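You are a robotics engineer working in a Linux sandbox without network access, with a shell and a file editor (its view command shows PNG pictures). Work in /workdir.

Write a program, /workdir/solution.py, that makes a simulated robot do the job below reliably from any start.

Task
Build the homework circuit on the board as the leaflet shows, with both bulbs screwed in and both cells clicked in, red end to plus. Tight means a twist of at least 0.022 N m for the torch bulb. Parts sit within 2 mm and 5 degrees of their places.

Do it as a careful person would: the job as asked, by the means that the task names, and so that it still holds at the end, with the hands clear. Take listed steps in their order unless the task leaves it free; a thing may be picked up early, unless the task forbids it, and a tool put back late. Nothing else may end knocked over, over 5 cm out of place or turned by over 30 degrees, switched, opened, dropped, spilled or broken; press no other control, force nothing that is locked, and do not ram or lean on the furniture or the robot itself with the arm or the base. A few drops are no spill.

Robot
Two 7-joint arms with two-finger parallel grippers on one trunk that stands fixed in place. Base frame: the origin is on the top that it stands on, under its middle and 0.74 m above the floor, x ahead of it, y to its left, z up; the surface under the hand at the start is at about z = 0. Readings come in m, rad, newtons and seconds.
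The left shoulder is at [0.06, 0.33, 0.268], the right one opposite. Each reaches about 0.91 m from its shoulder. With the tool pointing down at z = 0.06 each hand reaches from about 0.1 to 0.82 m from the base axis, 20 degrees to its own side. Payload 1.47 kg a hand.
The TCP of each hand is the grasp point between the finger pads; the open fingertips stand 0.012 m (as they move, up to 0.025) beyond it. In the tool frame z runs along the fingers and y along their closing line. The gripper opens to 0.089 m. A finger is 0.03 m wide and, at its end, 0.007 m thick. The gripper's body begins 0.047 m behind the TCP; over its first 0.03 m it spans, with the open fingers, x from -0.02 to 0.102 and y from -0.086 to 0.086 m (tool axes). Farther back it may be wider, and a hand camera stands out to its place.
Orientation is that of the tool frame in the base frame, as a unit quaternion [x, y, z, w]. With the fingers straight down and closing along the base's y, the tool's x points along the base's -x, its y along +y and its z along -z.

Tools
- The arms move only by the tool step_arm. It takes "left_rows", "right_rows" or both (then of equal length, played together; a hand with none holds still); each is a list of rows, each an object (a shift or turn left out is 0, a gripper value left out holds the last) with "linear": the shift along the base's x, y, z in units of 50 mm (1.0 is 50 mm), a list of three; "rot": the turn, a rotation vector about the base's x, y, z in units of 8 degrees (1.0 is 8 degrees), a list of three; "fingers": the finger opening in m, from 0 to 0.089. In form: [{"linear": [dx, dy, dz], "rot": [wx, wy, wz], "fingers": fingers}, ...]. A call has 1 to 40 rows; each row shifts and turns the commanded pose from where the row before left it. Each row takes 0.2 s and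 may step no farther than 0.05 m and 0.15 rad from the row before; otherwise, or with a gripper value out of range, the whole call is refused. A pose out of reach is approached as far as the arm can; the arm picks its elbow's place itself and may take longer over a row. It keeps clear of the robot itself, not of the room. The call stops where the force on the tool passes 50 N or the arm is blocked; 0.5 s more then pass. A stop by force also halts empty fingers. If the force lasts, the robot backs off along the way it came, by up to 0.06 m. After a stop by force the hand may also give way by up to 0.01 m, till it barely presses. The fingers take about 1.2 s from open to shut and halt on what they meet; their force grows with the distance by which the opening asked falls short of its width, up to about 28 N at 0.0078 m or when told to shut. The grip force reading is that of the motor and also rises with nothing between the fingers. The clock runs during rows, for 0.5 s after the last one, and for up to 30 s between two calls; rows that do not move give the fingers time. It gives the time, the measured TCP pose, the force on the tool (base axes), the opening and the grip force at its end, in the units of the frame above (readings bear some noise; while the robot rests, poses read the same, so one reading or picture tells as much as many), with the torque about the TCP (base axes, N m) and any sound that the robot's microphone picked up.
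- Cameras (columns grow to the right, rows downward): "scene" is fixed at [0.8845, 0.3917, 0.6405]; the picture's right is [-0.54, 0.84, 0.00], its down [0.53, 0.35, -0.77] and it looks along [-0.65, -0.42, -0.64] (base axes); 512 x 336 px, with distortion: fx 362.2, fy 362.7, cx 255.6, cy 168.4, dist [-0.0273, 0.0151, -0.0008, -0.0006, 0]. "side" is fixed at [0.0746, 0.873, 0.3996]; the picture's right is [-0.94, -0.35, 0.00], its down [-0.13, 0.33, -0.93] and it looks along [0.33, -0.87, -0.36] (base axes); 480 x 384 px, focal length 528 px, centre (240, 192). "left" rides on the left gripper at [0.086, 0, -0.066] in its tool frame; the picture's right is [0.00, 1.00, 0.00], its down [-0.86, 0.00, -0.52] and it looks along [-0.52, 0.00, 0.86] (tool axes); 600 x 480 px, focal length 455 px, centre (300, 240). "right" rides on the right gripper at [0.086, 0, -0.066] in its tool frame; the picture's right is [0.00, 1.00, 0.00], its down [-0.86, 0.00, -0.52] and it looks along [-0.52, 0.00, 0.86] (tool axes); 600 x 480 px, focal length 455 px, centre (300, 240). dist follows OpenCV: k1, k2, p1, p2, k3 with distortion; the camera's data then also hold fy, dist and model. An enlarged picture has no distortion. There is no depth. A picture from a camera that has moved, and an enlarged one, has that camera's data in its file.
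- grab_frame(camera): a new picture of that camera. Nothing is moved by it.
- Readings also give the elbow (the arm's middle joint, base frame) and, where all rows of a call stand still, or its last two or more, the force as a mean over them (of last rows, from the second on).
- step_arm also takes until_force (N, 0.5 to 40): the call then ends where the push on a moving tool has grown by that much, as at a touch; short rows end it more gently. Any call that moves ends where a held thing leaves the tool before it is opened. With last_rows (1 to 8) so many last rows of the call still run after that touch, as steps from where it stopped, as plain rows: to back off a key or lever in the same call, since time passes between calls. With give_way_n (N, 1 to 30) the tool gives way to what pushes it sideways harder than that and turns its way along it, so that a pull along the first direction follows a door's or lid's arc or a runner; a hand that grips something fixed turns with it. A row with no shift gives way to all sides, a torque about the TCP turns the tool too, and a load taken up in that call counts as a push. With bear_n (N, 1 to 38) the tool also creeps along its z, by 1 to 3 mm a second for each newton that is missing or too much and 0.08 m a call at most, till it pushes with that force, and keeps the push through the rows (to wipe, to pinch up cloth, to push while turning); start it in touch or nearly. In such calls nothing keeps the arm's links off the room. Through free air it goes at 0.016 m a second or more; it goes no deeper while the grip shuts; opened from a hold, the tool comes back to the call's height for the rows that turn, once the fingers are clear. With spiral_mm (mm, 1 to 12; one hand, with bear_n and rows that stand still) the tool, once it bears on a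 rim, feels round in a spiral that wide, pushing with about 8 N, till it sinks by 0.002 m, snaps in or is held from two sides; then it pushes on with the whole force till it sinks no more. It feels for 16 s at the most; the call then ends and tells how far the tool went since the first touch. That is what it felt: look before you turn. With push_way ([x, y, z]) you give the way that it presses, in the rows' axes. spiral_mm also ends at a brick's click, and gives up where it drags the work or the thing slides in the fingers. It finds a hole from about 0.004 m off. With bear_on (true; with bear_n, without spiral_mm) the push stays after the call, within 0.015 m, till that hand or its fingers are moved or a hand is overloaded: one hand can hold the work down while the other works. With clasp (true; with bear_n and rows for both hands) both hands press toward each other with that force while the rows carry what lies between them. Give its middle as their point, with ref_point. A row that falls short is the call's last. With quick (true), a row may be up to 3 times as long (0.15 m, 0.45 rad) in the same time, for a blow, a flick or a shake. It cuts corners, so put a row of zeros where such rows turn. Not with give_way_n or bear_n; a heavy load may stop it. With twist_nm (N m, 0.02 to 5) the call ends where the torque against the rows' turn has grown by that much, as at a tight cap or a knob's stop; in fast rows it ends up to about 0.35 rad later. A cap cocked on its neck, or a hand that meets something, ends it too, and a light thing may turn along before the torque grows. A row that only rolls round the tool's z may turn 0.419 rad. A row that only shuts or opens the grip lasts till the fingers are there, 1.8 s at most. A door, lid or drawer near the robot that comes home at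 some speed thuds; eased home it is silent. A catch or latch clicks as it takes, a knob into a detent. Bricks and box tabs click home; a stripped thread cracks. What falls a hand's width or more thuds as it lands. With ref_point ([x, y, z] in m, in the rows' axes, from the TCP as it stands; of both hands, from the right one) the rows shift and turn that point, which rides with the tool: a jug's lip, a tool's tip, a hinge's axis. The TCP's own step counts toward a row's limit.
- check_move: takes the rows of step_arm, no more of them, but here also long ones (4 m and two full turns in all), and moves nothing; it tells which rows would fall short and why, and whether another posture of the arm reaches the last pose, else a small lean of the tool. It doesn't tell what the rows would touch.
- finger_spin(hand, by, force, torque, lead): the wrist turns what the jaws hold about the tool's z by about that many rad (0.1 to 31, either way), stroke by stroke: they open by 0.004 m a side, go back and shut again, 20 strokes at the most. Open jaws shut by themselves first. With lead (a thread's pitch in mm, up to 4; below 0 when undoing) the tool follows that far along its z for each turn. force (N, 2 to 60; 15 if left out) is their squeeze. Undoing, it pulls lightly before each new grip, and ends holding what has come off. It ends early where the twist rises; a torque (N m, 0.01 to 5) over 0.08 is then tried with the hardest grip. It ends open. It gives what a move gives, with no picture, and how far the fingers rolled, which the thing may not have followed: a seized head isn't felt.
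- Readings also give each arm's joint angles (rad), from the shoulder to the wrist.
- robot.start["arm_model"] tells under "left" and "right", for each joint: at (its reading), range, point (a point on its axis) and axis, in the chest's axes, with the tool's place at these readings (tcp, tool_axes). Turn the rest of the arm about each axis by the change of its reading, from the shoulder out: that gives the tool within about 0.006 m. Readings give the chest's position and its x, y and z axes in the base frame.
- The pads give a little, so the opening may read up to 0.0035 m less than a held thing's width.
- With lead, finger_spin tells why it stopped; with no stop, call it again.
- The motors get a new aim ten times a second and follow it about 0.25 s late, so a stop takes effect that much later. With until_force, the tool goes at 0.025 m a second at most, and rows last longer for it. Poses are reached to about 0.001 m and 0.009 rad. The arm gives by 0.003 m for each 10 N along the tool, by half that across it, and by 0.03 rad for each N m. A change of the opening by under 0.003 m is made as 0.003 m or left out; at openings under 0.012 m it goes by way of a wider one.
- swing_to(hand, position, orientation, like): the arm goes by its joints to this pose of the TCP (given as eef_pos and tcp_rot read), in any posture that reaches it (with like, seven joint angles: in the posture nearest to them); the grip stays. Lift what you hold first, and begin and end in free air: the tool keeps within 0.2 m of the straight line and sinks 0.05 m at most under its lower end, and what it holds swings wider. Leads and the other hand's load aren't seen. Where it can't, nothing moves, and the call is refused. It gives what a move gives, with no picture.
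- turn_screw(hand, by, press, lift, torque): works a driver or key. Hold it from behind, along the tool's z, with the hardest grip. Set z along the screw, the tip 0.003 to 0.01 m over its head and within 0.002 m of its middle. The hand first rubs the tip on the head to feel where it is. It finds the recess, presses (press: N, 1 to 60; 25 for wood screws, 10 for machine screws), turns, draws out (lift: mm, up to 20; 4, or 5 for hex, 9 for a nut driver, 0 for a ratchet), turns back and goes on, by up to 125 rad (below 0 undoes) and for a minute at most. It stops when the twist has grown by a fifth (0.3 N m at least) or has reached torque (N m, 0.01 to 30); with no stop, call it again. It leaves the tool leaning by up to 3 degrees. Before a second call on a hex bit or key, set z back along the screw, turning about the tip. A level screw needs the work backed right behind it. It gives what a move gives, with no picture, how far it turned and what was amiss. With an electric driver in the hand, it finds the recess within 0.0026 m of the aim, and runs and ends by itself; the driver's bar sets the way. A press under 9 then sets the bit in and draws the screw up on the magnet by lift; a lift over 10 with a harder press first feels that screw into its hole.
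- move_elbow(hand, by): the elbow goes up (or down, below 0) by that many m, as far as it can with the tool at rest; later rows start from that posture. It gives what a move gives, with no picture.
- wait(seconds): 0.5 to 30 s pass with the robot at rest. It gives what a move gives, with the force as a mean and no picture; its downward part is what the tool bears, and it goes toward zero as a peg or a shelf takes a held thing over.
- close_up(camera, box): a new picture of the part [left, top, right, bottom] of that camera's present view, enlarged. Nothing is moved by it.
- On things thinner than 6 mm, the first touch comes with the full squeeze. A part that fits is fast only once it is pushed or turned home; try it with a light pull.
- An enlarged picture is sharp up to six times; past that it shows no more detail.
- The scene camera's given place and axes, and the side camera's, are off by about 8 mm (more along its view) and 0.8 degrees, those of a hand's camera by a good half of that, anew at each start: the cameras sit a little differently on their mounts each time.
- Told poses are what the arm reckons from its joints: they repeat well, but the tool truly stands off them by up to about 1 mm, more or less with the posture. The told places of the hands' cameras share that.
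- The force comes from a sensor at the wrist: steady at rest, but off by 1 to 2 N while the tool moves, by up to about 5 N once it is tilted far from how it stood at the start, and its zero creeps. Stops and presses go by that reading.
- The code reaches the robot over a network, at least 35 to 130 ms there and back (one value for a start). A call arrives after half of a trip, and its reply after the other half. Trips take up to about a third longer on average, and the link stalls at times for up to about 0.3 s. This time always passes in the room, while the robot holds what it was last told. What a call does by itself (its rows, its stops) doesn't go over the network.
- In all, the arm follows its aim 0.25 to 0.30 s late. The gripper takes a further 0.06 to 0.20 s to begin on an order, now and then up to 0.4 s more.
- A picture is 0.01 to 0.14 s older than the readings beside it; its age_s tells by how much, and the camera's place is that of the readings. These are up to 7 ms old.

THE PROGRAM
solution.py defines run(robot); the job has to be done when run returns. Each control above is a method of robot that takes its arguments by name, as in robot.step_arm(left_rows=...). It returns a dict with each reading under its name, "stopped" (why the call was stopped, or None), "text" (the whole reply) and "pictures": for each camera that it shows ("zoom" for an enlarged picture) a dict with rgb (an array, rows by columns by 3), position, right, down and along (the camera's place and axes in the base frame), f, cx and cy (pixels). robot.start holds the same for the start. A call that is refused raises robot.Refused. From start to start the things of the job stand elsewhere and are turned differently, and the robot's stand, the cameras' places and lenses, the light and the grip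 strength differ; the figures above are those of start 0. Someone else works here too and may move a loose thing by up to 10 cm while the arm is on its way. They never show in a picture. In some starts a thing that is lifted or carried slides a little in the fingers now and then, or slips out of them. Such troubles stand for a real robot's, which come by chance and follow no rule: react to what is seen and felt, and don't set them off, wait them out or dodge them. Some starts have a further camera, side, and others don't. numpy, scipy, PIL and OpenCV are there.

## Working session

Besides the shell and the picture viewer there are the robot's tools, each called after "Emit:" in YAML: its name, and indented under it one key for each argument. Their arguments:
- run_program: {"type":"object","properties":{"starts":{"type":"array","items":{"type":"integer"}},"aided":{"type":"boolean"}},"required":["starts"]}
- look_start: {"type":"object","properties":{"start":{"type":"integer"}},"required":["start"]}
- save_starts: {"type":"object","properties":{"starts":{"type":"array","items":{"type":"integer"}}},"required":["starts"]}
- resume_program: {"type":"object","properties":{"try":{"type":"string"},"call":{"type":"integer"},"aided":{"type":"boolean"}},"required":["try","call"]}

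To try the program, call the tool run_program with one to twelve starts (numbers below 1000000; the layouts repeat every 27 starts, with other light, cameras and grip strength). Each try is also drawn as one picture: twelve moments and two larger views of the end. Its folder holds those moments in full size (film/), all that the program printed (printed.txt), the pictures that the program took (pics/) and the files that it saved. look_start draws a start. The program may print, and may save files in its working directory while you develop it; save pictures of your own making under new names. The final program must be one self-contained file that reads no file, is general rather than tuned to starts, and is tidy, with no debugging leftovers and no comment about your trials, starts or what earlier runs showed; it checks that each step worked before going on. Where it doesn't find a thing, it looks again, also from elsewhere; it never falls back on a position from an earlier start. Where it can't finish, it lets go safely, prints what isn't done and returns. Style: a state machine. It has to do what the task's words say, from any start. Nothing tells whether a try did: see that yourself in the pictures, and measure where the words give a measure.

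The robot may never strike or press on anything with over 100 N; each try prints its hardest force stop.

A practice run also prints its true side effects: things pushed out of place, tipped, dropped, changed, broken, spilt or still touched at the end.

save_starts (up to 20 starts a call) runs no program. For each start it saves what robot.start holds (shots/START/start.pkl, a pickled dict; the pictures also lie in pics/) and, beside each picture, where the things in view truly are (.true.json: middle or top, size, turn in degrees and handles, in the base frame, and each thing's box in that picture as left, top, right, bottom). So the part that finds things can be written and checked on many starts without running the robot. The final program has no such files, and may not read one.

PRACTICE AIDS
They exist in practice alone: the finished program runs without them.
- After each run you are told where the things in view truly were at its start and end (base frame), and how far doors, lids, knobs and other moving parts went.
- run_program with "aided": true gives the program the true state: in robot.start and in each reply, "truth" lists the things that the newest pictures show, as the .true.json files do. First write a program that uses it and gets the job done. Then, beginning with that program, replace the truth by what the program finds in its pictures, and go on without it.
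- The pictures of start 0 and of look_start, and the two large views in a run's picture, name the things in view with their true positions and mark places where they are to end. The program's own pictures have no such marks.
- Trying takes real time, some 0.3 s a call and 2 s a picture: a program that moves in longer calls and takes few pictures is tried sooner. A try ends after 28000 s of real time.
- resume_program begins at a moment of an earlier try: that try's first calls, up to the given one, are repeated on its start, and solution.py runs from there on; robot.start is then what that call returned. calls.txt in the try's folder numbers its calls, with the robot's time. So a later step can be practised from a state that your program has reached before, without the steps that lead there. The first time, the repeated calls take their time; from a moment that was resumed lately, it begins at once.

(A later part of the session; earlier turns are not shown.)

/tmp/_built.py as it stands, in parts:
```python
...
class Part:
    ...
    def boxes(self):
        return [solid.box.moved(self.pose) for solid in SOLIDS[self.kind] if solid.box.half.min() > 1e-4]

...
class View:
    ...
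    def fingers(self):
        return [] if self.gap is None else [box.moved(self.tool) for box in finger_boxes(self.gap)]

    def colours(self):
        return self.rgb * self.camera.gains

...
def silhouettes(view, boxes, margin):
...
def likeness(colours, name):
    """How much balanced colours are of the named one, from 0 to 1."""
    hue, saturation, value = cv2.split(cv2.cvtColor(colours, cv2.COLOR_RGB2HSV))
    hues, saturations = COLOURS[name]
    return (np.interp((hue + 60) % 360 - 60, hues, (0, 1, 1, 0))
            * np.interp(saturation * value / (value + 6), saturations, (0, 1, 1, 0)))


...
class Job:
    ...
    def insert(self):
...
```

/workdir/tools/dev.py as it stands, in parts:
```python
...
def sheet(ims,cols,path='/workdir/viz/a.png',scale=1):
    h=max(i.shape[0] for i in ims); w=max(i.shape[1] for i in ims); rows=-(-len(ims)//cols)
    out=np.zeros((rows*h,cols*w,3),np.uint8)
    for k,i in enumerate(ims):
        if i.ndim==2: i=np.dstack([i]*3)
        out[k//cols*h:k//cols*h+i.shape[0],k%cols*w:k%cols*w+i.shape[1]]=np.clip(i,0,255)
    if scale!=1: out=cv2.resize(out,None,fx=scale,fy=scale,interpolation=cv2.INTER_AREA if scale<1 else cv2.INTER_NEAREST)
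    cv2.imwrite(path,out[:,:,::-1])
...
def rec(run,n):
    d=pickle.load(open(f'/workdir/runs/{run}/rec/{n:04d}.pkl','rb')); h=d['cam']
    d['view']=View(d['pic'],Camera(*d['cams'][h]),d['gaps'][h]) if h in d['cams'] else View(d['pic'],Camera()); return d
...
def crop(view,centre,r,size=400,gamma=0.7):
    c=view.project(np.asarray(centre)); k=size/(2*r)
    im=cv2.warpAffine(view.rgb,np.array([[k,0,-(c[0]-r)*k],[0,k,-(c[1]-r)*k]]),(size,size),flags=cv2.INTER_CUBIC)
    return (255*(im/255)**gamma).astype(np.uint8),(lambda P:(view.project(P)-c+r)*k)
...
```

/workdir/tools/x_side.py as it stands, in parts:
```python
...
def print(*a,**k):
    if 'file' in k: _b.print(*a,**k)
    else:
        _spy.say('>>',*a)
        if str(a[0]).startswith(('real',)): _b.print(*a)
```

```bash
cd /workdir && cat src/i_plan.py; cat tools/dev.py build.sh; cat tools/debug_tail.py; ls tools
```

```text
# ---------------------------------------------------------------------------------------------------------------------
# Choosing how to move a part
# ---------------------------------------------------------------------------------------------------------------------

HOVER = 0.055
FINGER_ROOM = 0.0045
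EASY = 4.0
TIGHT = 0.0008
SQUARE_YAWS = (0, 90, 180, 270)
TOPPLE = 25 * DEG
STEEPEST = 67 * DEG


@dataclass(frozen=True)
class Grip:
    """A way to take a lying part: the hand's yaw against it and its lean, in degrees, and how far it is off the middle.

    At a yaw of 0 or 180 the pads meet the part's sides, at 90 or 270 its ends; other yaws serve in narrow places.
    A shallow grip keeps the fingertips above the rack's pegs or the board's pins.
    """
    yaw: int
    lean: int = 0
    offset: float = 0.0
    shallow: bool = False
    room: float = FINGER_ROOM

    @property
    def askew(self):
        return self.yaw % 90 != 0

    def footprint(self, part):
        return part.bed @ turn(z=self.yaw * DEG)

    def span(self, part):
        """From where to where the part reaches along the fingers' closing line."""
        across = apply(inverse(self.footprint(part)), part.body())[:, 1]
        return np.array([across.min(), across.max()])

    def width(self, part):
        return np.ptp(self.span(part))

    def least_width(self, part):
        """The part's width once it has settled between the pads."""
        return (Grip(0) if self.askew else self).width(part)

    def opening(self, part):
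        return self.width(part) + 2 * self.room

    def tool(self, part):
        """The tool pose that puts the pads on the part, with the fingertips just clear of what it lies on."""
        lean = self.lean * DEG
        depth = 0.0062 if self.lean else 0.0042
        if self.shallow:
            depth = 0.0006 if part.kind in ROUND else -0.0035
        pad_x = -0.0107 * np.clip(self.lean / 35, -1, 1)
        pad_z = fingertip(self.width(part)) - (depth - (0.0155 - abs(pad_x)) * abs(np.sin(lean))) / np.cos(lean)
        return (self.footprint(part) @ shift(self.offset, self.span(part).mean()) @ turn(y=lean) @ TOOL_DOWN
                @ shift(-pad_x, 0, -pad_z))

    def suits(self, part):
        """Whether the pads reach far enough over the part to hold it, and keep off a switch's button."""
        if part.kind == "switch" and abs(self.footprint(part)[:3, 1] @ part.pose[:3, 2]) > 0.1:
            return False
        if self.shallow:
            return part.kind != "bulb" or self.yaw % 180 == 0
        if self.yaw % 180 == 0 and part.kind != "bulb" and not part.tipped:
            return True
        x, _, z = (inverse(self.tool(part)) @ part.pose)[:3, 3]
        return min(0.0155 - abs(x), fingertip(self.width(part)) - z) > (0.002 if part.kind in ROUND else -0.003)

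    def cost(self):
        return 0.5 * (self.yaw % 180 != 0) + self.shallow + 60 * abs(self.offset) + 0.025 * abs(self.lean)

    def fits_slot(self, part):
        """Whether a part taken this way can go straight to its place."""
        if self.yaw % 180 or self.shallow or part.tipped or abs(self.offset) > 0.008:
            return False
        return {"bulb": self.lean >= 50, "cell": self.lean == 0}.get(part.kind, True)


def combine(yaws, leans, offsets=(0.0,), **options):
    return [Grip(*choice, **options) for choice in itertools.product(yaws, leans, offsets)]


def tight_grips(part, yaws):
    """Grips for narrow places."""
    offsets = (0.0, 0.004, -0.004, 0.007, -0.007, 0.011, -0.011)
    found = combine(yaws, (0, 12, -12, 24, -24, 36, -36, 50, -50), offsets, room=0.0028)
    found += combine([yaw for yaw in yaws if yaw % 90 == 0], (0,), offsets, room=0.0028, shallow=True)
    return [grip for grip in found if grip.suits(part)]


def square_grips(part):
    sides, ends, leans = (0, 180), (90, 270), (0, 15, -15, 30, -30)
    if part.kind == "bulb":
        found = combine(sides, leans) + combine(sides, (0,), (0.009, -0.009)) + combine((180,), (55, 50, 60))
    else:
        found = combine(sides, leans, (0.0, 0.006, -0.006, 0.014, -0.014))
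    found += combine(ends, leans) + combine(ends, (0,), (0.006, -0.006, 0.011, -0.011))
    if part.raised:
        found += combine(sides, (0,), (0.0, 0.007, -0.007), shallow=True)
    return sorted(found, key=Grip.cost)


def righting_ways(part):
    """The poses on the table from which a tipped part topples the right way up, or from its top onto a side."""
    for lying in LYINGS[part.kind][3:5] if part.lying[2, 2] < -0.5 else LYINGS[part.kind][:1]:
        roll = rotation_vector(lying @ inverse(part.lying))
        yield resting(part.kind, turn(*(roll - TOPPLE * unit(roll))) @ part.lying)


def can_lay(grip, part, pose):
    """Whether the hand keeps above the table when it brings a part into this pose."""
    tool, balls = pose @ inverse(part.pose) @ grip.tool(part), hand_balls(grip.opening(part))
    return -tool[2, 2] > np.cos(STEEPEST) and (apply(tool, balls[:, :3])[:, 2] - balls[:, 3]).min() > 2 * TIGHT


def fingertips_at(place, gap, yaw, lean=0.0):
    """The tool pose that has the fingers' ends at a place, or their lower edge if they lean."""
    return shift(*place) @ turn(z=yaw) @ turn(y=lean) @ TOOL_DOWN @ shift(0.0155 * np.sign(lean), 0, -fingertip(gap))


@dataclass
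class Stance:
    """A clear tool pose, the straight way up from it, and the posture at the top of that way."""
    tool: np.ndarray
    way: np.ndarray
    hover: np.ndarray
    cost: float


@dataclass
class Move:
    """A part's way to its slot, or to a free spot on the table if there is no slot."""
    arm: Arm
    part: Part
    grip: Grip
    pick: Stance
    goal: np.ndarray
    place: Stance
    slot: Slot = None

    @property
    def cost(self):
        return self.pick.cost + self.place.cost + min(self.grip.cost(), 1.0)


def pick_total(pick):
    _, grip, stance = pick
    return stance.cost + grip.cost()


class Planner:
    def __init__(self, room):
        self.room = room
        self.failures = []

    @contextmanager
    def attempt(self, tool):
        """Counts a tool pose as failed, so that other ones are preferred, unless the block runs to its end."""
        self.failures.append(tool)
        yield
        self.failures.pop()

    def failed(self, tool):
        """What earlier failures at or near a tool pose count against it."""
        return sum(3 * close_to(tool, failure, 0.005, 12 * DEG) + close_to(tool, failure, 0.025, 25 * DEG)
                   for failure in self.failures)

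    def hand_cost(self, tool, gap, ignore):
        """What it costs to have the hand at a pose: nothing in the open, and None where it would touch."""
        balls = hand_balls(gap)
        centres, radii = apply(tool, balls[:, :3]), balls[:, 3]
        room = np.minimum(self.room.clearance(centres, radii, ignore), self.room.fixed_clearance(centres, radii))
        body = radii > 0.015
        if min(room.min(), self.room.guard_clearance(tool, gap)) < TIGHT or room[body].min() < 0.004:
            return None
        return 100 * max(0.025 - room[body].min(), 0) + 400 * max(0.003 - room.min(), 0) + self.failed(tool)

    def pick_cost(self, part, grip):
        """What a grip risks beyond the hand's cost, above all by fingertips that may come down on low woodwork."""
        tips = finger_ends(grip.tool(part), grip.opening(part))
        near = np.interp(self.room.wood_distance(tips), (0, 0.01), (1, 0)) * (tips[:, 2] < 0.022)
        return 2 * grip.askew + (0 if grip.shallow and part.raised else 3 * near.max() + 10 * near.mean())

    def stance(self, arm, tool, gap, ignore, may_slant=False):
        cost = self.hand_cost(tool, gap, ignore)
        found = cost is not None and arm.best_posture(tool, gap, TIGHT, ignore)
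        if not found:
            return None
        for slant in (0, 1) if may_slant else (0,):
            way = HOVER * np.append(-slant * tool[:2, 2], 1)
            postures = arm.chain.along(found[0], [shift(*share * way) @ tool for share in (0.25, 0.5, 0.75, 1)])
            if len(postures) == 5 and arm.clearance(postures, gap, ignore).min() >= TIGHT:
                swivel = np.linalg.norm(postures[-1] - postures[0])
                return Stance(tool, way, postures[-1], cost + arm.chain.strain(postures).max() + swivel + 0.3 * slant)
        return None

    def picks(self, part, grips):
        for grip, arm in itertools.product(grips, self.room.arms):
            stance = self.stance(arm, grip.tool(part), grip.opening(part), (part,), may_slant=True)
            if stance:
                stance.cost += self.pick_cost(part, grip)
                yield arm, grip, stance

    def seats(self, slot):
        """The poses in which a part fills a slot."""
        seat = self.room.board @ slot.pose
        if slot.kind == "bulb":
            return [seat @ turn(x=roll) for roll in np.arange(0, 360, 20) * DEG]
        return [seat] if slot.kind == "cell" else [seat, seat @ turn(z=np.pi)]

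    def placing(self, arm, part, hold, gap, slot):
        """The best (seat, stance) for putting a held part into a slot, or None."""
        stances = [(seat, self.stance(arm, shift(z=slot.entry) @ seat @ inverse(hold), gap, (part,)))
                   for seat in self.seats(slot)]
        return min((item for item in stances if item[1]), key=lambda item: item[1].cost, default=None)

    def direct(self, part, slot, placings=None):
        """The best move that takes a part straight to its slot, or None."""
        best, placings = None, {} if placings is None else placings
        for arm, grip, pick in self.picks(part, [grip for grip in square_grips(part) if grip.fits_slot(part)]):
            if best and best.cost < min(grip.cost(), 1.0) + 0.7:
                break
            if (arm, grip) not in placings:
                hold = inverse(pick.tool) @ part.pose
                placings[arm, grip] = self.placing(arm, part, hold, grip.opening(part), slot)
            if placings[arm, grip]:
                move = Move(arm, part, grip, pick, *placings[arm, grip], slot)
                best = move if best is None or move.cost < best.cost else best
        return best

    def free_spots(self, part):
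        """Roomy places on the table, those on the part's way to the board first."""
        middle = self.room.board[:3, 3]
        spots = np.array([(x, middle[1] + y, 0.015)
                          for x in np.arange(0.1, 0.5, 0.02) for y in np.arange(-0.44, 0.45, 0.02)])
        ring = [beside(spots, bearing, 0.03, 0) for bearing in np.arange(0, 360, 30) * DEG]
        room = self.room.clearance(np.stack([spots, *ring], 1), 0.0, (part,)).min(1)
        body = self.room.fixed_clearance(spots + (0, 0, 0.077), 0.0)
        spots = spots[(room > 0.012) & (body > 0.08) & (self.room.wood_distance(spots) > 0.04)]
        costs = np.linalg.norm(spots - middle, axis=1) + 0.4 * np.linalg.norm(spots - part.pose[:3, 3], axis=1)
        chosen = []
        for spot in spots[costs.argsort()]:
            if all(np.linalg.norm(spot - other) > 0.05 for other in chosen):
                chosen.append(spot)
        return chosen[:16]

    def onward_cost(self, part, slot, placings):
        """What it will cost to take a part from a free spot: to its slot, or to be righted."""
        if part.tipped:
            grips = [grip for grip in combine(SQUARE_YAWS, (0, -24), (-0.007,))
                     if any(can_lay(grip, part, way) for way in righting_ways(part))]
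            return min(map(pick_total, self.picks(part, grips)), default=np.inf)
        move = self.direct(part, slot, placings)
        return move.cost if move else np.inf

    def by_way_of_table(self, part, slot, picks, way):
        """The best move that lays a part this way on a free spot, and what it costs with the move after it."""
        best, placings = (None, np.inf), {}
        for spot in self.free_spots(part) if picks else ():
            for yaw in np.arange(0, 360, 30) * DEG:
                laid = Part(part.kind, shift(*spot[:2]) @ turn(z=yaw) @ way)
                moves = [Move(arm, part, grip, pick, laid.pose, place) for arm, grip, pick in picks
                         for place in [self.stance(arm, laid.pose @ inverse(part.pose) @ pick.tool,
                                                   grip.opening(part), (part,))] if place]
                move = min(moves, key=lambda move: move.cost, default=None)
                if move and move.cost < best[1]:
                    cost = move.cost + self.onward_cost(Part(part.kind, laid.flattened()), slot, placings)
                    best = (move, cost) if cost < best[1] else best
            if best[0] and best[1] < best[0].pick.cost + EASY * (1 + part.tipped):
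                break
        return best

    def easiest_picks(self, part, grips):
        """Each arm's best picks with these grips, no two of them turned alike."""
        costs = [self.hand_cost(grip.tool(part), grip.opening(part), (part,)) for grip in grips]
        rated = sorted(((cost + self.pick_cost(part, grip) + grip.cost(), grip)
                        for cost, grip in zip(costs, grips) if cost is not None), key=lambda item: item[0])
        best = {}
        for pick in sorted(itertools.islice(self.picks(part, [grip for _, grip in rated]), 40), key=pick_total):
            arm, grip, _ = pick
            best.setdefault((arm, grip.yaw, grip.lean), pick)
        return [pick for arm in self.room.arms for pick in [pick for pick in best.values() if pick[0] is arm][:3]]

    def righting(self, part, slot):
        """The best (move, cost) that rolls a tipped part toward the right way up."""
        grips = tight_grips(part, SQUARE_YAWS)
        return min((self.by_way_of_table(
            part, slot, self.easiest_picks(part, [grip for grip in grips if can_lay(grip, part, way)]), way)
            for way in righting_ways(part)), key=lambda item: item[1])

    def relocation(self, part, slot):
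        """The best (move, cost) by way of the table. A tipped part is rolled on the way, if there is room for it."""
        if part.tipped:
            rolled = self.righting(part, slot)
            if rolled[0]:
                return rolled
        grips = [] if part.tipped else [grip for grip in square_grips(part) if abs(grip.lean) <= 30]
        picks = self.easiest_picks(part, grips)
        if min(map(pick_total, picks), default=np.inf) > EASY:
            picks += self.easiest_picks(part, tight_grips(part, range(0, 360, 15)))
        return self.by_way_of_table(part, slot, picks, part.laying())

    def from_above(self, place, gap, yaws, part):
        """The best (arm, stance) that has the fingertips at a place on a part, pointing down, or None."""
        tools = [fingertips_at(place, gap, yaw) for yaw in yaws]
        found = [(arm, self.stance(arm, tool, gap, (part,))) for arm in self.room.arms for tool in tools]
        return min((item for item in found if item[1]), default=None,
                   key=lambda item: item[1].cost + 0.5 * item[0].effort(item[1].hover))
< truncated lines 311-328 >
...ec'))
np.set_printoptions(precision=3,suppress=True,linewidth=200)
def start_of(st): return pickle.load(open(f'/workdir/shots/{st}/start.pkl','rb'))
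def sheet(ims,cols,path='/workdir/viz/a.png',scale=1):
    h=max(i.shape[0] for i in ims); w=max(i.shape[1] for i in ims); rows=-(-len(ims)//cols)
    out=np.zeros((rows*h,cols*w,3),np.uint8)
    for k,i in enumerate(ims):
        if i.ndim==2: i=np.dstack([i]*3)
        out[k//cols*h:k//cols*h+i.shape[0],k%cols*w:k%cols*w+i.shape[1]]=np.clip(i,0,255)
    if scale!=1: out=cv2.resize(out,None,fx=scale,fy=scale,interpolation=cv2.INTER_AREA if scale<1 else cv2.INTER_NEAREST)
    cv2.imwrite(path,out[:,:,::-1])
SURV=[f for f in sorted(glob.glob('/workdir/runs/01[2-9]_*/survey.pkl'))]
def load_survey(f,cal=True):
    d=pickle.load(open(f,'rb')); cams={'left':Camera(),'right':Camera()}
    d['views']=[View(r['pic'],cams[r['hand']],r['gap']) for r in d['rec']]; d['cams']=cams; d['name']=f.split('/')[-2]
    tr={}
    for r in d['rec']:
        t=r['truth']
        for x in (t if isinstance(t,list) else t['things'] if t else []): tr[x['name'],tuple(x['centre'])]=x
    d['truth']=list(tr.values())
    if cal:
        c=f.replace('survey.pkl','cal.pkl')
        if os.path.exists(c) and cal!='redo':
            d['board'],o=pickle.load(open(c,'rb'))
            for h in cams: cams[h].offset,cams[h].gains=o[h]
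        else:
            o=calibrate(d['views'],d['B']); d['board']=o[0] if isinstance(o,tuple) else o; d['found']=o
            pickle.dump((d['board'],{h:(cams[h].offset,cams[h].gains) for h in cams}),open(c,'wb'))
    return d
KIND={'blue link':'link','red switch block':'switch','green resistor block':'resistor','yellow bulb holder':'holder','red-tipped cell':'cell','torch bulb':'bulb'}
def truth_pose(t):
    k=KIND[t['name']]; c=np.array(t['centre'],float)
    if k in('cell','bulb'): return shift(*c)@turn(z=t['yaw']*DEG)
    return shift(c[0],c[1],c[2]-t['size'][2]/2+0.008)@turn(z=t['yaw']*DEG)
def draw_fit(fit,i=0,size=360,pad=0.25,pts=None):
    e=fit.edges[i]; v=e.view; p=v.project(apply(fit.pose,e.points if pts is None else pts))
    if not len(p): p=v.project(fit.pose[None,:3,3])+[[-30,-30],[30,30]]
    c=(p.min(0)+p.max(0))/2; r=np.ptp(p,axis=0).max()*(0.5+pad)+3; k=size/(2*r)
    im=cv2.warpAffine(v.rgb,np.array([[k,0,-(c[0]-r)*k],[0,k,-(c[1]-r)*k]]),(size,size),flags=cv2.INTER_CUBIC)
    im=(255*(im/255)**0.7).astype(np.uint8)
    p=v.project(apply(fit.pose,e.points)); m=e.misses(fit.pose)
    for a,n,mm in zip(p,e.normals,m):
        A=((a-c+r)*k*16).astype(int); Bq=((a-n*mm-c+r)*k*16).astype(int)
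        cv2.line(im,tuple(A),tuple(Bq),(255,0,255),1,cv2.LINE_AA,4); cv2.circle(im,tuple(A),16,(0,255,0) if abs(mm)<1.3 else (255,255,255),-1,cv2.LINE_AA,4)
    cv2.putText(im,'%.2f'%fit.share,(2,14),0,0.5,(255,255,0),1)
    return im
class FakeRobot:
    class Refused(Exception): pass
    def __init__(s,start): s.start=start
def draw_room(room,k=2):
    h=room.heights; im=cv2.applyColorMap(np.clip(h/0.3*235+20,0,255).astype(np.uint8),cv2.COLORMAP_TURBO)[:,:,::-1]*(h>0)[...,None]
    im[(room.to_wood==0)&(h==0)]=(110,90,70); im=cv2.resize(im,None,fx=k,fy=k,interpolation=cv2.INTER_NEAREST)
    px=lambda P:(((P[:,:2]-room.origin)/CELL_SIZE+.5)*k)[:,::-1].round().astype(np.int32)
    for b in room.board_boxes()+[b for p in room.parts for b in p.boxes()[:2]]: cv2.polylines(im,[cv2.convexHull(px(b.corners()))],True,(255,255,255),1)
    for c,r,t in room.columns(): cv2.circle(im,tuple(px(c[None])[0]),int(r/CELL_SIZE*k),(255,255,255),1)
    return np.ascontiguousarray(im[::-1,::-1])
def room_of(f):
    d=load_survey(f); room=Room(); rb=FakeRobot(d['start']); arms=[Arm(rb,h,room) for h in ('left','right')]
    room.expect(d['board']); room.parts=[Part(*a) for a in pickle.load(open(f.replace('survey.pkl','parts.pkl'),'rb'))][:13]
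    room.carve(d['views']); return d,room
def rec(run,n):
    d=pickle.load(open(f'/workdir/runs/{run}/rec/{n:04d}.pkl','rb')); h=d['cam']
    d['view']=View(d['pic'],Camera(*d['cams'][h]),d['gaps'][h]) if h in d['cams'] else View(d['pic'],Camera()); return d
def recs(run,*states):
    out=[]
    for f in sorted(glob.glob(f'/workdir/runs/{run}/rec/0*.pkl')):
        d=rec(run,int(f[-8:-4]))
        if not states or d['state'] in states: out.append(d)
    return out
def crop(view,centre,r,size=400,gamma=0.7):
    c=view.project(np.asarray(centre)); k=size/(2*r)
    im=cv2.warpAffine(view.rgb,np.array([[k,0,-(c[0]-r)*k],[0,k,-(c[1]-r)*k]]),(size,size),flags=cv2.INTER_CUBIC)
    return (255*(im/255)**gamma).astype(np.uint8),(lambda P:(view.project(P)-c+r)*k)
def room_at(run,n=None):
    r=pickle.load(open(f'/workdir/runs/{run}/rec/room.pkl','rb')); st=pickle.load(open(f'/workdir/runs/{run}/rec/start.pkl','rb'))
    room=Room(); rb=FakeRobot(st); arms=[Arm(rb,h,room) for h in ('left','right')]
    room.expect(r['board']); room.origin=r['origin']; room.places=room.origin+np.moveaxis(np.mgrid[:275,:400],0,-1)*CELL_SIZE; room.heights=r['heights']; room.to_wood=r['to_wood']; room.measure()
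    if 'votes' in r:
        import zlib; room.free,room.blocked,room.lighter=pickle.loads(zlib.decompress(r['votes']))
    room.parts=[Part(*p) for p in (r['parts'] if n is None else rec(run,n)['parts'])]
    for a,q in zip(arms,r['rests']): a.rest=q; a.reply=dict(a.reply); a.reply[a.hand+'_joint angles']=q
    return room

def surveys(extra=()):
    """(name, views, truth) for all surveys at hand"""
    for f in SURV:
        if '013' in f:
            d=load_survey(f); yield d['name'],d['views'],d['truth']
    for run in extra:
        R=[r for r in recs(run,'survey')]; cams=recs(run,'approach')[0]['cams']; cams={h:Camera(*c) for h,c in cams.items()}
        V=[View(r['pic'],cams[r['cam']],r['gaps'][r['cam']]) for r in R]; tr={}
        for r in R:
            for x in r['truth'] or []: tr[x['name'],tuple(x['centre'])]=x
        yield run,[v for v in V if v.eye[2]>0.3],list(tr.values())
def falls():
    for f in sorted(glob.glob('/workdir/runs/026_*/rec/falls.pkl')):
        run=f.split('/')[-3]; ns=[int(x[-8:-4]) for x in sorted(glob.glob(f'/workdir/runs/{run}/rec/0*.pkl'))]
        for k,d in enumerate(pickle.load(open(f,'rb'))):
            n0,n1,n2=d['n']; d['run']=run; d['name']='%s.%d'%(run[9:],k)
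            d['wide']=[rec(run,n) for n in ns if n0<n<=n1]; d['close']=[rec(run,n) for n in ns if n1<n<=n2]
            yield d
def resurvey(run,*more):
    A=recs(run,'approach')[0]; cams={h:Camera(*c) for h,c in A['cams'].items()}
    V=[View(r['pic'],cams[r['cam']],r['gaps'][r['cam']]) for r in recs(run,'survey')]; V=[v for v in V if v.eye[2]>.3]
    room=room_at(run); room.parts=[Part(*p) for p in A['parts']]; room.expect(room.board); room.carve(V)
    if more: room.carve([r['view'] for r in recs(run,*more)])
    return room
#!/bin/sh
# build.sh [debug [RUN RECNUMBER CALL | - - -] [extra.py]]
cd /workdir; cat src/[a-y]_*.py > solution.py
if [ "$1" = debug ]; then cat tools/debug_tail.py >> solution.py
 if [ -n "$2" ] && [ "$2" != - ]; then echo "_RESUME=('$2',$3,$4)" >> solution.py; else echo "_RESUME=None" >> solution.py; fi
 [ -n "$5" ] && cat $5 >> solution.py
fi
python -c "import ast;ast.parse(open('solution.py').read())"; wc -l solution.py


# ---- DEBUG ----
import zlib as _z, pickle as _pk, time as _tm, os as _os
_KIND={'blue link':'link','red switch block':'switch','green resistor block':'resistor','yellow bulb holder':'holder','red-tipped cell':'cell','torch bulb':'bulb'}
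class _Spy:
    def __init__(s,robot):
        s.r=robot; s.start=robot.start; s.Refused=robot.Refused; s.n=0; s.job=None; s.state=''; s.log=open('log.txt','w',buffering=1); s.t0=_tm.time(); s.truth=None; s.pics=0
        _os.makedirs('rec',exist_ok=True); _pk.dump(dict(robot.start),open('rec/start.pkl','wb'))
    def say(s,*a): print(*a,file=s.log)
    def __getattr__(s,name):
        def f(**k):
            s.n+=1
            try: r=getattr(s.r,name)(**k)
            except s.Refused as e:
                s.say(s.n,name,'REFUSED',e,{a:np.round(b,3).tolist() for a,b in k.items() if a in('position','like')},'from',s.job.arm.posture.tolist(),'self',_selfroom(s.job.arm,k['like']) if 'like' in k else '')
                s.n-=1; raise
            j=s.job
            if name=='check_move': s.say(s.n,name,r['text'][:20],r['text'][-150:]); return r
            if name in('grab_frame','close_up'):
                s.truth=r.get('truth'); s.pics+=1
                m=j.move
                _pk.dump(dict(n=s.n,state=s.state,cam=k['camera'],pic=list(r['pictures'].values())[0],truth=s.truth,hold=j.hold,board=j.room.board,
                    cams={a.hand:(a.camera.offset,a.camera.gains,a.camera.mount.copy(),a.camera.drift) for a in j.arms},gaps={a.hand:a.gap for a in j.arms},tools={a.hand:a.tool for a in j.arms},aims={a.hand:a.aim for a in j.arms},postures={a.hand:a.posture for a in j.arms},
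                    parts=[(p.kind,p.pose) for p in j.room.parts],part=m and (m.part.kind,m.part.pose),goal=getattr(m,'goal',None),grip=tuple(vars(m.grip).values()) if hasattr(m,'grip') else None),open('rec/%04d.pkl'%s.n,'wb'))
                s.say(s.n,name,k['camera'])
            else:
                h=k.get('hand') or ('left' if 'left_rows' in k else 'right')
                o={a:b for a,b in k.items() if a not in('hand','position','orientation','like','left_rows','right_rows')}
                heard=[l for l in r['text'].split('\n') if l.startswith('heard') or 'since the first' in l or 'rolled' in l or 'strokes' in l]
                if name=='swing_to':
                    sr=_selfroom(j.arm,k['like']); dq=abs(r[h+'_joint angles']-np.array(k['like'])).max()
                    if min(sr)<0.018 or dq>0.1: s.say(s.n,'swing',h[0],np.round(k['position'],3),'self',sr,'dq %.2f'%dq)
                if name not in('swing_to','wait') or r['stopped'] or heard:
                    s.say(s.n,name,h[0],len(k.get(h+'_rows',())),o or '',np.round(r[h+'_eef_pos'],4).tolist(),'F',np.round(r[h+'_contact_force'],1).tolist(),'gap',r[h+'_finger_gap'],r[h+'_gripper_force'],r['stopped'] or '',*heard)
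            return r
        return f
def _selfroom(arm,q):
    c,r=arm.chain.balls(np.array([q]),hand_balls(arm.gap)); c=c[0]
    d=np.linalg.norm(c[LOWER_ARM,None]-c[UPPER_ARM],axis=-1)-r[LOWER_ARM,None]-r[UPPER_ARM]
    return [round(float(x),3) for x in (arm.room.fixed_clearance(c[8:],r[8:]).min(),d.min())]
def print(*a,**k):
    import builtins
    if 'file' not in k: _spy.say('>>',*a)
    builtins.print(*a,**k)
def _true(kind,near):
    t=_spy.truth
    c=[x for x in (t or []) if _KIND.get(x['name'])==kind]
    return min(c,key=lambda x:np.linalg.norm(np.array(x['centre'])-near),default=None)
def _wrap_state(name):
    g=getattr(Job,name)
    def f(self):
        _spy.state=name; m=self.move
        _spy.say('==',name,'t=%.0f'%(_tm.time()-_spy.t0),*([m.part.kind,m.arm.hand,m.grip,'slot' if m.slot else 'TABLE','cost %.1f'%m.cost,np.round(m.part.pose[:3,3],3),'->',np.round(m.goal[:3,3],3)] if name=='approach' else [m.part.kind,m.arm.hand,'DRAG' if m.presses else 'PUSH',np.round(m.part.pose[:3,3],3),np.round(m.stroke,3),'tool',np.round(m.start.tool[:3,3],3),np.round(m.start.tool[:3,2],2)] if name=='shove' else []))
        if name=='choose' and not _os.path.exists('rec/room.pkl'): _dump_room(self)
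        return g(self)
    f.__name__=name; setattr(Job,name,f)
for _n in 'get_bearings survey choose shove approach search grasp carry lay_down align insert check screw recover finish inspect put_aside press make_room let_down'.split():
    if hasattr(Job,_n): _wrap_state(_n)
_fp=fit_part
def fit_part(kind,views,pose,*a,**k):
    fit=_fp(kind,views,pose,*a,**k)
    if _spy.state not in('survey','search','inspect'):
        d=inverse(pose)@fit.pose; t=_true(kind,fit.pose[:3,3])
        _spy.say('   part',kind,'hits %d/%d sure %.2f'%(fit.hits()[0],fit.edges[0].sought,sureness(kind,fit,*a[2:3])[0]),'moved',np.round(d[:3,3]*1000,1),np.round(rotation_vector(d)/DEG,1),*(['err',np.round((fit.pose[:3,3]-t['centre']+(0,0,{'switch':.0055,'resistor':.0033,'holder':.005}.get(kind,0)))*1000,1),'yaw %.1f/%s'%(heading(fit.pose)/DEG,t['yaw'])] if t else []))
    return fit
_fb=fit_board
def fit_board(view,pose,*a,**k):
    fit=_fb(view,pose,*a,**k); d=inverse(pose)@fit.pose
    if _spy.state not in('inspect',): _spy.say('   board share %.2f n %d'%(fit.share,fit.edges[0].sought),'moved',np.round(d[:3,3]*1000,1),np.round(rotation_vector(d)/DEG,2))
    return fit
_cal=calibrate
def calibrate(fits):
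    b=_cal(fits); _spy.say('   calibrated',np.round(b[:3,3],4),round(heading(b)/DEG,2),[(np.round(a.camera.offset[:3,3]*1000,1),np.round(rotation_vector(a.camera.offset)/DEG,2),np.round(a.camera.drift[:2,3]*1000,1)) for a in _spy.job.arms],np.round([np.median(abs(f.edges[0].misses(b))) for f in fits],1)); return b
def _dump_room(job): _pk.dump(dict(heights=job.room.heights,to_wood=job.room.to_wood,votes=_z.compress(_pk.dumps((job.room.free,job.room.blocked,job.room.lighter)),1),origin=job.room.origin,board=job.room.board,parts=[(p.kind,p.pose) for p in job.room.parts],rests=[a.rest for a in job.arms]),open('rec/room.pkl','wb'))
_hi=Scout.height_in
def _height_in(self,slot,views):
    h=_hi(self,slot,views); _spy.say('   height',slot.kind,h and round(h*1000,1)); return h
Scout.height_in=_height_in
def run(robot):
    global _spy
    _spy=_Spy(robot)
    if _RESUME:
        base='/workdir/runs/%s/rec/'%_RESUME[0]; ld=lambda f:_pk.load(open(base+f,'rb')); _spy.start=ld('start.pkl'); _pk.dump(_spy.start,open('rec/start.pkl','wb'))
    job=_spy.job=Job(_spy)
    if _RESUME:
        r=ld('room.pkl'); d=ld('%04d.pkl'%_RESUME[1]); room=job.room; room.expect(r['board']); room.heights=r['heights']; room.to_wood=r['to_wood']; room.measure()
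        if 'votes' in r: room.free,room.blocked,room.lighter=_pk.loads(_z.decompress(r['votes']))
        room.origin=r['origin']
        room.parts=[Part(*p) for p in d['parts']]; job.surveyed=True; _spy.n=_RESUME[2]
        for a,q in zip(job.arms,r['rests']):
            a.rest=q; a.reply=robot.start if a.hand+'_eef_pos' in robot.start else robot.wait(seconds=0.5); a.aim=a.tool; a.camera=Camera(*d["cams"][a.hand],readings=20*(len(d["cams"][a.hand])>2)); a.allow_for_drift()
            if abs(a.posture-q).max()>0.1: room.busy=a
        for sl in job.slots:
            for p in room.parts:
                if p.kind==sl.kind and np.linalg.norm(p.pose[:3,3]-(room.board@sl.pose)[:3,3])<0.006: sl.part=p; sl.done=True
        job.get_bearings=_START(job) if '_START' in globals() else job.choose
    try: job.run()
    finally:
        _dump_room(job)
    print('real %.0f s, %d calls, %d pictures'%(_tm.time()-_spy.t0,_spy.n,_spy.pics))
__pycache__
caldata.py
calexp.py
debug_tail.py
dev.py
ed.py
exlib.py
fallfind.py
fallplan.py
geo1.py
geo2.py
geo3.py
grip1.py
kin.py
layouts.py
lg.sh
lint.py
planall.py
plot_layouts.py
show.py
story.sh
survey_exp.py
survfind.py
x_drop.py
x_side.py
x_slip.py
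x_stop.py
```

```bash
cd /workdir && ./build.sh && grep -n -B3 -A1 "not where it was" runs/033_start11*/log.txt | cut -c1-200; cat tools/survfind.py tools/fallfind.py; ls runs | tr '\n' ' '
```

```text
2353 solution.py
runs/033_start114/log.txt-190-358 swing l [0.511 0.223 0.314] self [0.183, 0.287] dq 0.21
runs/033_start114/log.txt-191-362 grab_frame left
runs/033_start114/log.txt-192-   part holder hits 76/109 sure 0.46 moved [-0.1  0.1 -0. ] [ 0.  0. -0.] err [ 0.  -0.3 -0. ] yaw 120.0/120.0
runs/033_start114/log.txt:193:>> the holder is not where it was
runs/033_start114/log.txt-194-== search t=529
--
runs/033_start117/log.txt-127-252 step_arm r 2  [0.1247, -0.7035, 0.4002] F [0.1, -0.5, 0.0] gap 0.0552 0.1 
runs/033_start117/log.txt-128-262 grab_frame right
runs/033_start117/log.txt-129-   part holder hits 78/109 sure 0.51 moved [ 0.4  0.2 -0. ] [-0. -0. -0.] err [ 0.3 -0.4 -0. ] yaw -60.2/-60.0
runs/033_start117/log.txt:130:>> the holder is not where it was
runs/033_start117/log.txt-131-== search t=389
--
runs/033_start117/log.txt-234-495 swing l [ 0.213 -0.066  0.159] self [0.102, 0.231] dq 0.20
runs/033_start117/log.txt-235-498 grab_frame left
runs/033_start117/log.txt-236-   part holder hits 77/109 sure 0.45 moved [-0.   0.1 -0. ] [-0.   0.  -0.1] err [ 0.2  0.5 -0. ] yaw -89.7/-90.0
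runs/033_start117/log.txt:237:>> the holder is not where it was
runs/033_start117/log.txt-238-== search t=715
--
runs/033_start117/log.txt-411-821 step_arm r 2  [0.4108, 0.0449, 0.1428] F [-0.2, 0.3, 0.3] gap 0.0559 0.2 
runs/033_start117/log.txt-412-825 grab_frame right
runs/033_start117/log.txt-413-   part holder hits 83/109 sure 0.47 moved [-0.7 -0.1 -0. ] [ 0.  0. -0.] err [ 0.6 -0.  -0. ] yaw 150.0/150.0
runs/033_start117/log.txt:414:>> the holder is not where it was
runs/033_start117/log.txt-415-== search t=1182
import sys; sys.path.insert(0,'/workdir/tools')
from dev import *
runs=sys.argv[2:]; tumbled=sys.argv[1]=='t'
for run in runs:
    R=recs(run,'survey'); cams={h:Camera(*c) for h,c in recs(run,'approach')[0]['cams'].items()}
    V=[View(r['pic'],cams[r['cam']],r['gaps'][r['cam']]) for r in R]; V=[v for v in V if v.eye[2]>0.3]; tr={}
    for r in R:
        for x in r['truth'] or []:
            if x['name'] in KIND: tr[x['name'],tuple(x['centre'])]=x
    t0=time.time(); parts=[]
    for level in (0,0.014):
        for kind,c in (NEEDED-Counter(p.kind for p in parts)).items(): parts+=find_parts(kind,c,V,[b for p in parts for b in p.boxes()]+[b.moved(R[-1]["board"]) for b in CRADLE_WALLS],level,fit_lying,0.85 if kind=='bulb' else 0.65)
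    errs=[]
    for p in parts:
        t=min((x for x in tr.values() if KIND[x['name']]==p.kind),key=lambda x:np.linalg.norm(x['centre']-p.pose[:3,3]))
        e=np.linalg.norm((extent(p.kind).moved(p.pose).pose[:3,3]-t['centre']))*1000; dy=(heading(p.pose)/DEG-t['yaw']+180)%360-180
        if e>3 or (p.kind=='cell' and abs(dy)>5) or p.tipped: errs.append((p.kind,round(e,1),round(dy),p.tipped))
    s='%s views %d found %d %.0fs %s %s'%(run,len(V),len(parts),time.time()-t0,dict(NEEDED-Counter(p.kind for p in parts)) or '',errs or '')
    if tumbled:
        t0=time.time(); F=[]
        for level in (0,0.014):
            for kind in NEEDED: F+=find_parts(kind,1,V,[b for p in parts for b in p.boxes()]+[b.moved(R[-1]["board"]) for b in CRADLE_WALLS],level,fit_lying if kind=='bulb' else fit_tumbled,0.65)
        s+=' | false %s %.0fs'%([(p.kind,np.round(p.pose[:3,3],3).tolist()) for p in F],time.time()-t0)
    print(s,flush=True)
import sys; sys.path.insert(0,'/workdir/tools')
from dev import *
out={}; ims=[]
for d in falls():
    t=d['truth']; kind=d['kind']
    if not t or not d['close'] or (sys.argv[1:] and d['name'] not in sys.argv[1:]): continue
    known=[Part(*p) for p in d['wide'][0]['parts']]
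    for p in known:   # earlier falls: use what was found
        for q in out.values():
            if q and q[0]==d['run'] and np.linalg.norm(q[2][:3,3]-p.pose[:3,3])<0.012 and q[1]==p.kind: p.pose=q[2]
    V=[r['view'] for r in d['wide']]; C=[r['view'] for r in d['close']]; t0=time.time()
    for level in (0,0.014):
        P=find_parts(kind,1,V,[b for p in known for b in p.boxes()]+[b.moved(d["wide"][0]["board"]) for b in CRADLE_WALLS],level,fit_lying if kind=='bulb' else fit_tumbled,0.65)
        if P: break
    def desc(p): return '%s tilt %3.0f'%(np.round((extent(kind).moved(p.pose).pose[:3,3]-t['centre'])*1000).astype(int),np.arccos(np.clip(p.pose[2,2],-1,1))/DEG)
    s='%s %-8s t%-3d | wide: %s %.1fs'%(d['name'],kind,t['tilt'],desc(P[0]) if P else 'NONE',time.time()-t0); out[d['name']]=None
    if P:
        hid=[b for p in known for b in p.boxes() if b.distance(P[0].pose[:3,3])<0.07]; f=fit_rolled(kind,C+V,P[0].pose,hid); a,b,p=seen_part(kind,f,hid)
        s+=' | close: %s sure %.2f %.2f marks %s'%(desc(p),a,b,'' if kind in ROUND else np.round([marked(Fit(f.pose@turn(x=r*DEG),f.edges),hid) for r in FACE_MARKS],2))
        out[d['name']]=(d['run'],kind,p.pose,[(k.kind,k.pose) for k in known],d['wide'][0]['n'])
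    print(s,flush=True)
if not sys.argv[1:]: pickle.dump(out,open('/workdir/viz/falls.pkl','wb'))
003_start0 004_start0 005_start0 006_start0 007_start0 008_start0 009_start0 010_start0 011_start0 012_start0 013_start1 013_start14 013_start15 013_start17 013_start23 013_start3 013_start4 013_start9 014_start0 014_start9 015_start0 015_start1 015_start4 015_start9 016_start9 017_start1 017_start10 017_start11 017_start12 017_start2 017_start3 017_start4 017_start5 017_start6 017_start7 017_start8 017_start9 018_start0 019_start1 020_start1 021_start4 022_start0 023_start28 023_start29 023_start31 023_start32 023_start37 023_start40 023_start41 023_start42 024_start1 025_start43 025_start44 025_start45 025_start46 025_start47 025_start48 025_start49 025_start50 025_start51 025_start52 025_start53 025_start54 026_start30 026_start33 026_start34 026_start35 026_start36 026_start38 026_start39 026_start53 027_start43 027_start44 027_start46 027_start47 027_start48 027_start51 028_start55 028_start56 028_start57 028_start58 028_start59 028_start60 028_start64 028_start68 028_start69 028_start74 029_start101 029_start57 029_start64 029_start82 029_start83 029_start85 029_start86 029_start91 029_start95 029_start96 030_start82 031_start108 031_start110 031_start114 031_start115 031_start116 031_start117 031_start119 031_start120 031_start121 031_start122 032_start114 032_start115 032_start117 032_start120 033_start114 033_start117 
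```

```bash
cd /workdir && cat > /tmp/y1.py <<'E'
import sys; sys.path.insert(0,'/workdir/tools')
from dev import *
ims=[]
for run,n in (('033_start114',362),('033_start117',262),('033_start117',498),('033_start117',825)):
    d=rec(run,n); v=d['view']; k,p=d['part']
    im,px=crop(v,p[:3,3],110,330,1.0); ims.append(im)
    L=likeness(v.colours(),'yellow'); v2=View(dict(d['pic'],rgb=np.dstack([L*255]*3)),v.camera); ims.append(crop(v2,p[:3,3],110,330,1.0)[0])
    L=likeness(v.colours(),'wood'); v2=View(dict(d['pic'],rgb=np.dstack([L*255]*3)),v.camera); ims.append(crop(v2,p[:3,3],110,330,1.0)[0])
sheet(ims,6)
E
python /tmp/y1.py
```

```text
(no output)
```

View /workdir/viz/a.png

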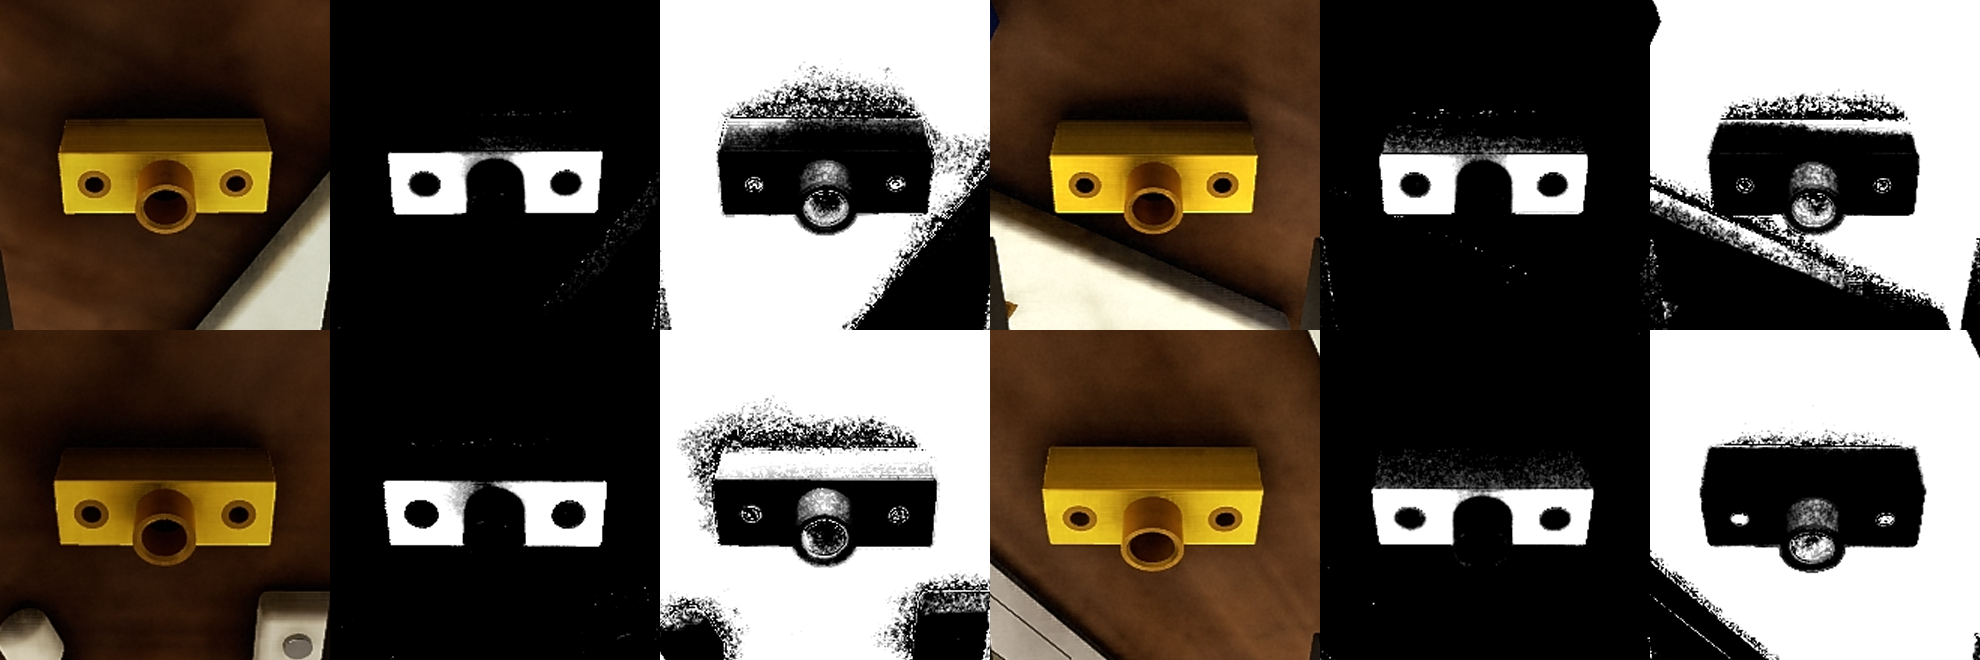

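```bash
cd /workdir && cat > /tmp/y2.py <<'E'
import sys; sys.path.insert(0,'/workdir/tools')
from dev import *
rows=[]
for run in sorted(os.listdir('/workdir/runs')):
    if run[:3] not in('029','032','033','027','025'): continue
    for f in sorted(glob.glob(f'/workdir/runs/{run}/rec/0*.pkl')):
        try: d=rec(run,int(f[-8:-4]))
        except Exception as e: continue
        if d['state']!='approach' or d['part'][0]!='holder': continue
        v=d['view']; p=d['part'][1]; C=cv2.GaussianBlur(v.colours(),None,.7); H=cv2.cvtColor(C,cv2.COLOR_RGB2HSV); H[...,1]*=H[...,2]/(H[...,2]+6)
        body=silhouettes(v,Part('holder',p).boxes()[:1],-0.001)&~silhouettes(v,Part('holder',p).boxes()[1:],0.001)&~silhouettes(v,v.fingers(),.002)
        side=body&(likeness(C,'yellow')<.5)
        ring=silhouettes(v,Part('holder',p).boxes(),0.012)&~silhouettes(v,Part('holder',p).boxes(),0.0015)&~silhouettes(v,v.fingers(),.002)
        q=lambda m,c:np.round(np.percentile(H[m][:,c],(10,50,90)),2 if c==1 else 0) if m.sum()>20 else None
        print(run,d['n'],'side %.2f'%(side.sum()/max(body.sum(),1)),q(side,0),q(side,1),q(side,2),'| ring',q(ring,0),q(ring,1),q(ring,2))
E
python /tmp/y2.py 2>&1 | cut -c1-170
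```

```text
032_start114 520 side 0.34 [19. 33. 37.] [0.73 0.89 0.92] [ 26.  84. 124.] | ring [19. 23. 25.] [0.66 0.71 0.76] [32. 52. 77.]
032_start114 547 side 0.08 [34. 37. 39.] [0.79 0.86 0.9 ] [ 55. 106. 120.] | ring [23. 24. 25.] [0.6  0.64 0.68] [57. 70. 83.]
032_start114 573 side 0.13 [24. 36. 38.] [0.76 0.83 0.89] [ 23.  98. 131.] | ring [21. 25. 26.] [0.58 0.64 0.69] [31. 83. 95.]
032_start115 213 side 0.36 [25. 33. 37.] [0.79 0.87 0.92] [ 38.  72. 116.] | ring [22. 25. 26.] [0.65 0.72 0.76] [42. 66. 85.]
032_start115 249 side 0.28 [27. 38. 39.] [0.79 0.9  0.92] [ 37.  91. 105.] | ring [21. 24. 26.] [0.61 0.68 0.74] [29. 58. 70.]
032_start115 307 side 0.00 None None None | ring [23. 25. 26.] [0.63 0.68 0.73] [43. 66. 78.]
032_start115 327 side 0.08 [35. 37. 39.] [0.82 0.88 0.91] [ 55.  98. 109.] | ring [23. 25. 26.] [0.6  0.66 0.71] [54. 63. 71.]
032_start115 377 side 0.17 [18. 37. 39.] [0.71 0.84 0.91] [ 17.  93. 113.] | ring [21. 25. 26.] [0.61 0.71 0.76] [33. 61. 85.]
032_start117 272 side 0.10 [30. 35. 38.] [0.81 0.87 0.92] [ 42.  94. 104.] | ring [17. 24. 26.] [0.57 0.7  0.74] [28. 49. 60.]
032_start117 299 side 0.08 [27. 37. 39.] [0.72 0.8  0.88] [ 33. 107. 117.] | ring [ 24.  25. 232.] [0.09 0.64 0.76] [ 45.  55. 190.]
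032_start117 318 side 0.13 [16. 36. 38.] [0.69 0.81 0.91] [ 15.  91. 109.] | ring [14. 24. 36.] [0.2  0.7  0.76] [20. 47. 98.]
032_start120 318 side 0.36 [23. 34. 37.] [0.78 0.89 0.93] [ 34.  82. 125.] | ring [22. 25. 26.] [0.66 0.72 0.75] [40. 68. 82.]
032_start120 348 side 0.19 [15. 36. 39.] [0.38 0.79 0.92] [  5.  96. 113.] | ring [16. 25. 26.] [0.67 0.72 0.75] [27. 57. 71.]
032_start120 369 side 0.29 [19. 35. 37.] [0.73 0.88 0.92] [ 23.  71. 106.] | ring [13. 23. 25.] [0.63 0.71 0.76] [20. 43. 84.]
033_start114 150 side 0.33 [34. 39. 39.] [0.78 0.91 0.92] [ 72.  94. 123.] | ring [15. 23. 35.] [0.29 0.71 0.75] [20. 45. 66.]
033_start114 201 side 0.00 None None None | ring [16. 23. 26.] [0.62 0.69 0.73] [23. 46. 75.]
033_start114 254 side 0.07 [29. 36. 38.] [0.78 0.86 0.9 ] [ 47. 119. 133.] | ring [18. 24. 26.] [0.6  0.71 0.75] [31. 55. 87.]
033_start114 308 side 0.08 [33. 36. 38.] [0.82 0.88 0.91] [ 47.  94. 110.] | ring [20. 24. 25.] [0.62 0.68 0.74] [30. 53. 73.]
033_start114 362 side 0.53 [31. 35. 37.] [0.78 0.89 0.91] [ 55.  74. 112.] | ring [14. 23. 35.] [0.34 0.7  0.74] [17. 47. 72.]
033_start114 404 side 0.06 [35. 37. 39.] [0.73 0.82 0.9 ] [ 67. 125. 152.] | ring [15. 23. 25.] [0.63 0.71 0.76] [28. 49. 65.]
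033_start114 458 side 0.08 [33. 36. 38.] [0.82 0.87 0.91] [ 50.  91. 107.] | ring [18. 23. 25.] [0.65 0.71 0.75] [27. 46. 60.]
033_start114 514 side 0.07 [21. 36. 39.] [0.75 0.83 0.9 ] [ 26.  99. 123.] | ring [23. 25. 26.] [0.59 0.66 0.74] [54. 74. 96.]
033_start114 571 side 0.12 [34. 36. 39.] [0.84 0.89 0.92] [ 74. 101. 126.] | ring [23. 24. 25.] [0.62 0.67 0.72] [58. 74. 84.]
033_start114 627 side 0.08 [30. 36. 39.] [0.74 0.83 0.88] [ 43. 126. 140.] | ring [22. 24. 25.] [0.62 0.67 0.75] [34. 59. 82.]
033_start114 683 side 0.11 [35. 37. 39.] [0.83 0.88 0.91] [ 56.  98. 113.] | ring [23. 24. 25.] [0.56 0.66 0.74] [40. 66. 86.]
033_start114 731 side 0.05 [36. 37. 39.] [0.79 0.85 0.9 ] [ 74. 136. 149.] | ring [23. 24. 25.] [0.58 0.63 0.67] [ 72.  89. 101.]
033_start114 785 side 0.12 [33. 36. 39.] [0.83 0.88 0.91] [ 49.  84. 110.] | ring [23. 24. 25.] [0.6  0.64 0.7 ] [ 60.  82. 102.]
033_start117 155 side 0.28 [34. 39. 39.] [0.79 0.9  0.92] [ 89. 106. 121.] | ring [21. 24. 26.] [0.57 0.65 0.74] [37. 70. 97.]
033_start117 203 side 0.09 [35. 37. 39.] [0.82 0.87 0.91] [ 58. 111. 136.] | ring [20. 24. 25.] [0.62 0.71 0.76] [39. 61. 83.]
033_start117 262 side 0.55 [28. 37. 38.] [0.78 0.87 0.9 ] [ 39.  75. 102.] | ring [18. 24. 38.] [0.04 0.62 0.71] [ 22.  65. 245.]
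033_start117 385 side 0.25 [16. 35. 38.] [0.5  0.83 0.9 ] [  7.  77. 105.] | ring [13. 23. 26.] [0.52 0.67 0.75] [15. 42. 63.]
033_start117 441 side 0.10 [34. 36. 39.] [0.85 0.89 0.92] [ 68.  85. 104.] | ring [23. 24. 26.] [0.62 0.68 0.74] [47. 60. 69.]
033_start117 498 side 0.54 [18. 27. 36.] [0.73 0.82 0.87] [20. 36. 93.] | ring [14. 22. 25.] [0.62 0.72 0.75] [19. 38. 52.]
033_start117 536 side 0.06 [36. 37. 39.] [0.8  0.87 0.91] [ 66. 111. 123.] | ring [22. 24. 26.] [0.61 0.71 0.77] [42. 61. 82.]
033_start117 594 side 0.09 [34. 37. 39.] [0.82 0.88 0.91] [ 60. 106. 131.] | ring [23. 24. 26.] [0.6  0.65 0.7 ] [47. 79. 96.]
033_start117 654 side 0.19 [16. 36. 39.] [0.39 0.79 0.91] [  5. 105. 125.] | ring [16. 23. 25.] [0.6  0.69 0.75] [25. 48. 66.]
033_start117 705 side 0.06 [36. 37. 39.] [0.85 0.89 0.92] [ 76. 102. 114.] | ring [22. 24. 25.] [0.62 0.7  0.75] [42. 55. 68.]
033_start117 825 side 0.61 [36. 37. 38.] [0.84 0.91 0.93] [ 82. 109. 131.] | ring [23. 25. 26.] [0.6  0.65 0.73] [46. 80. 98.]
```

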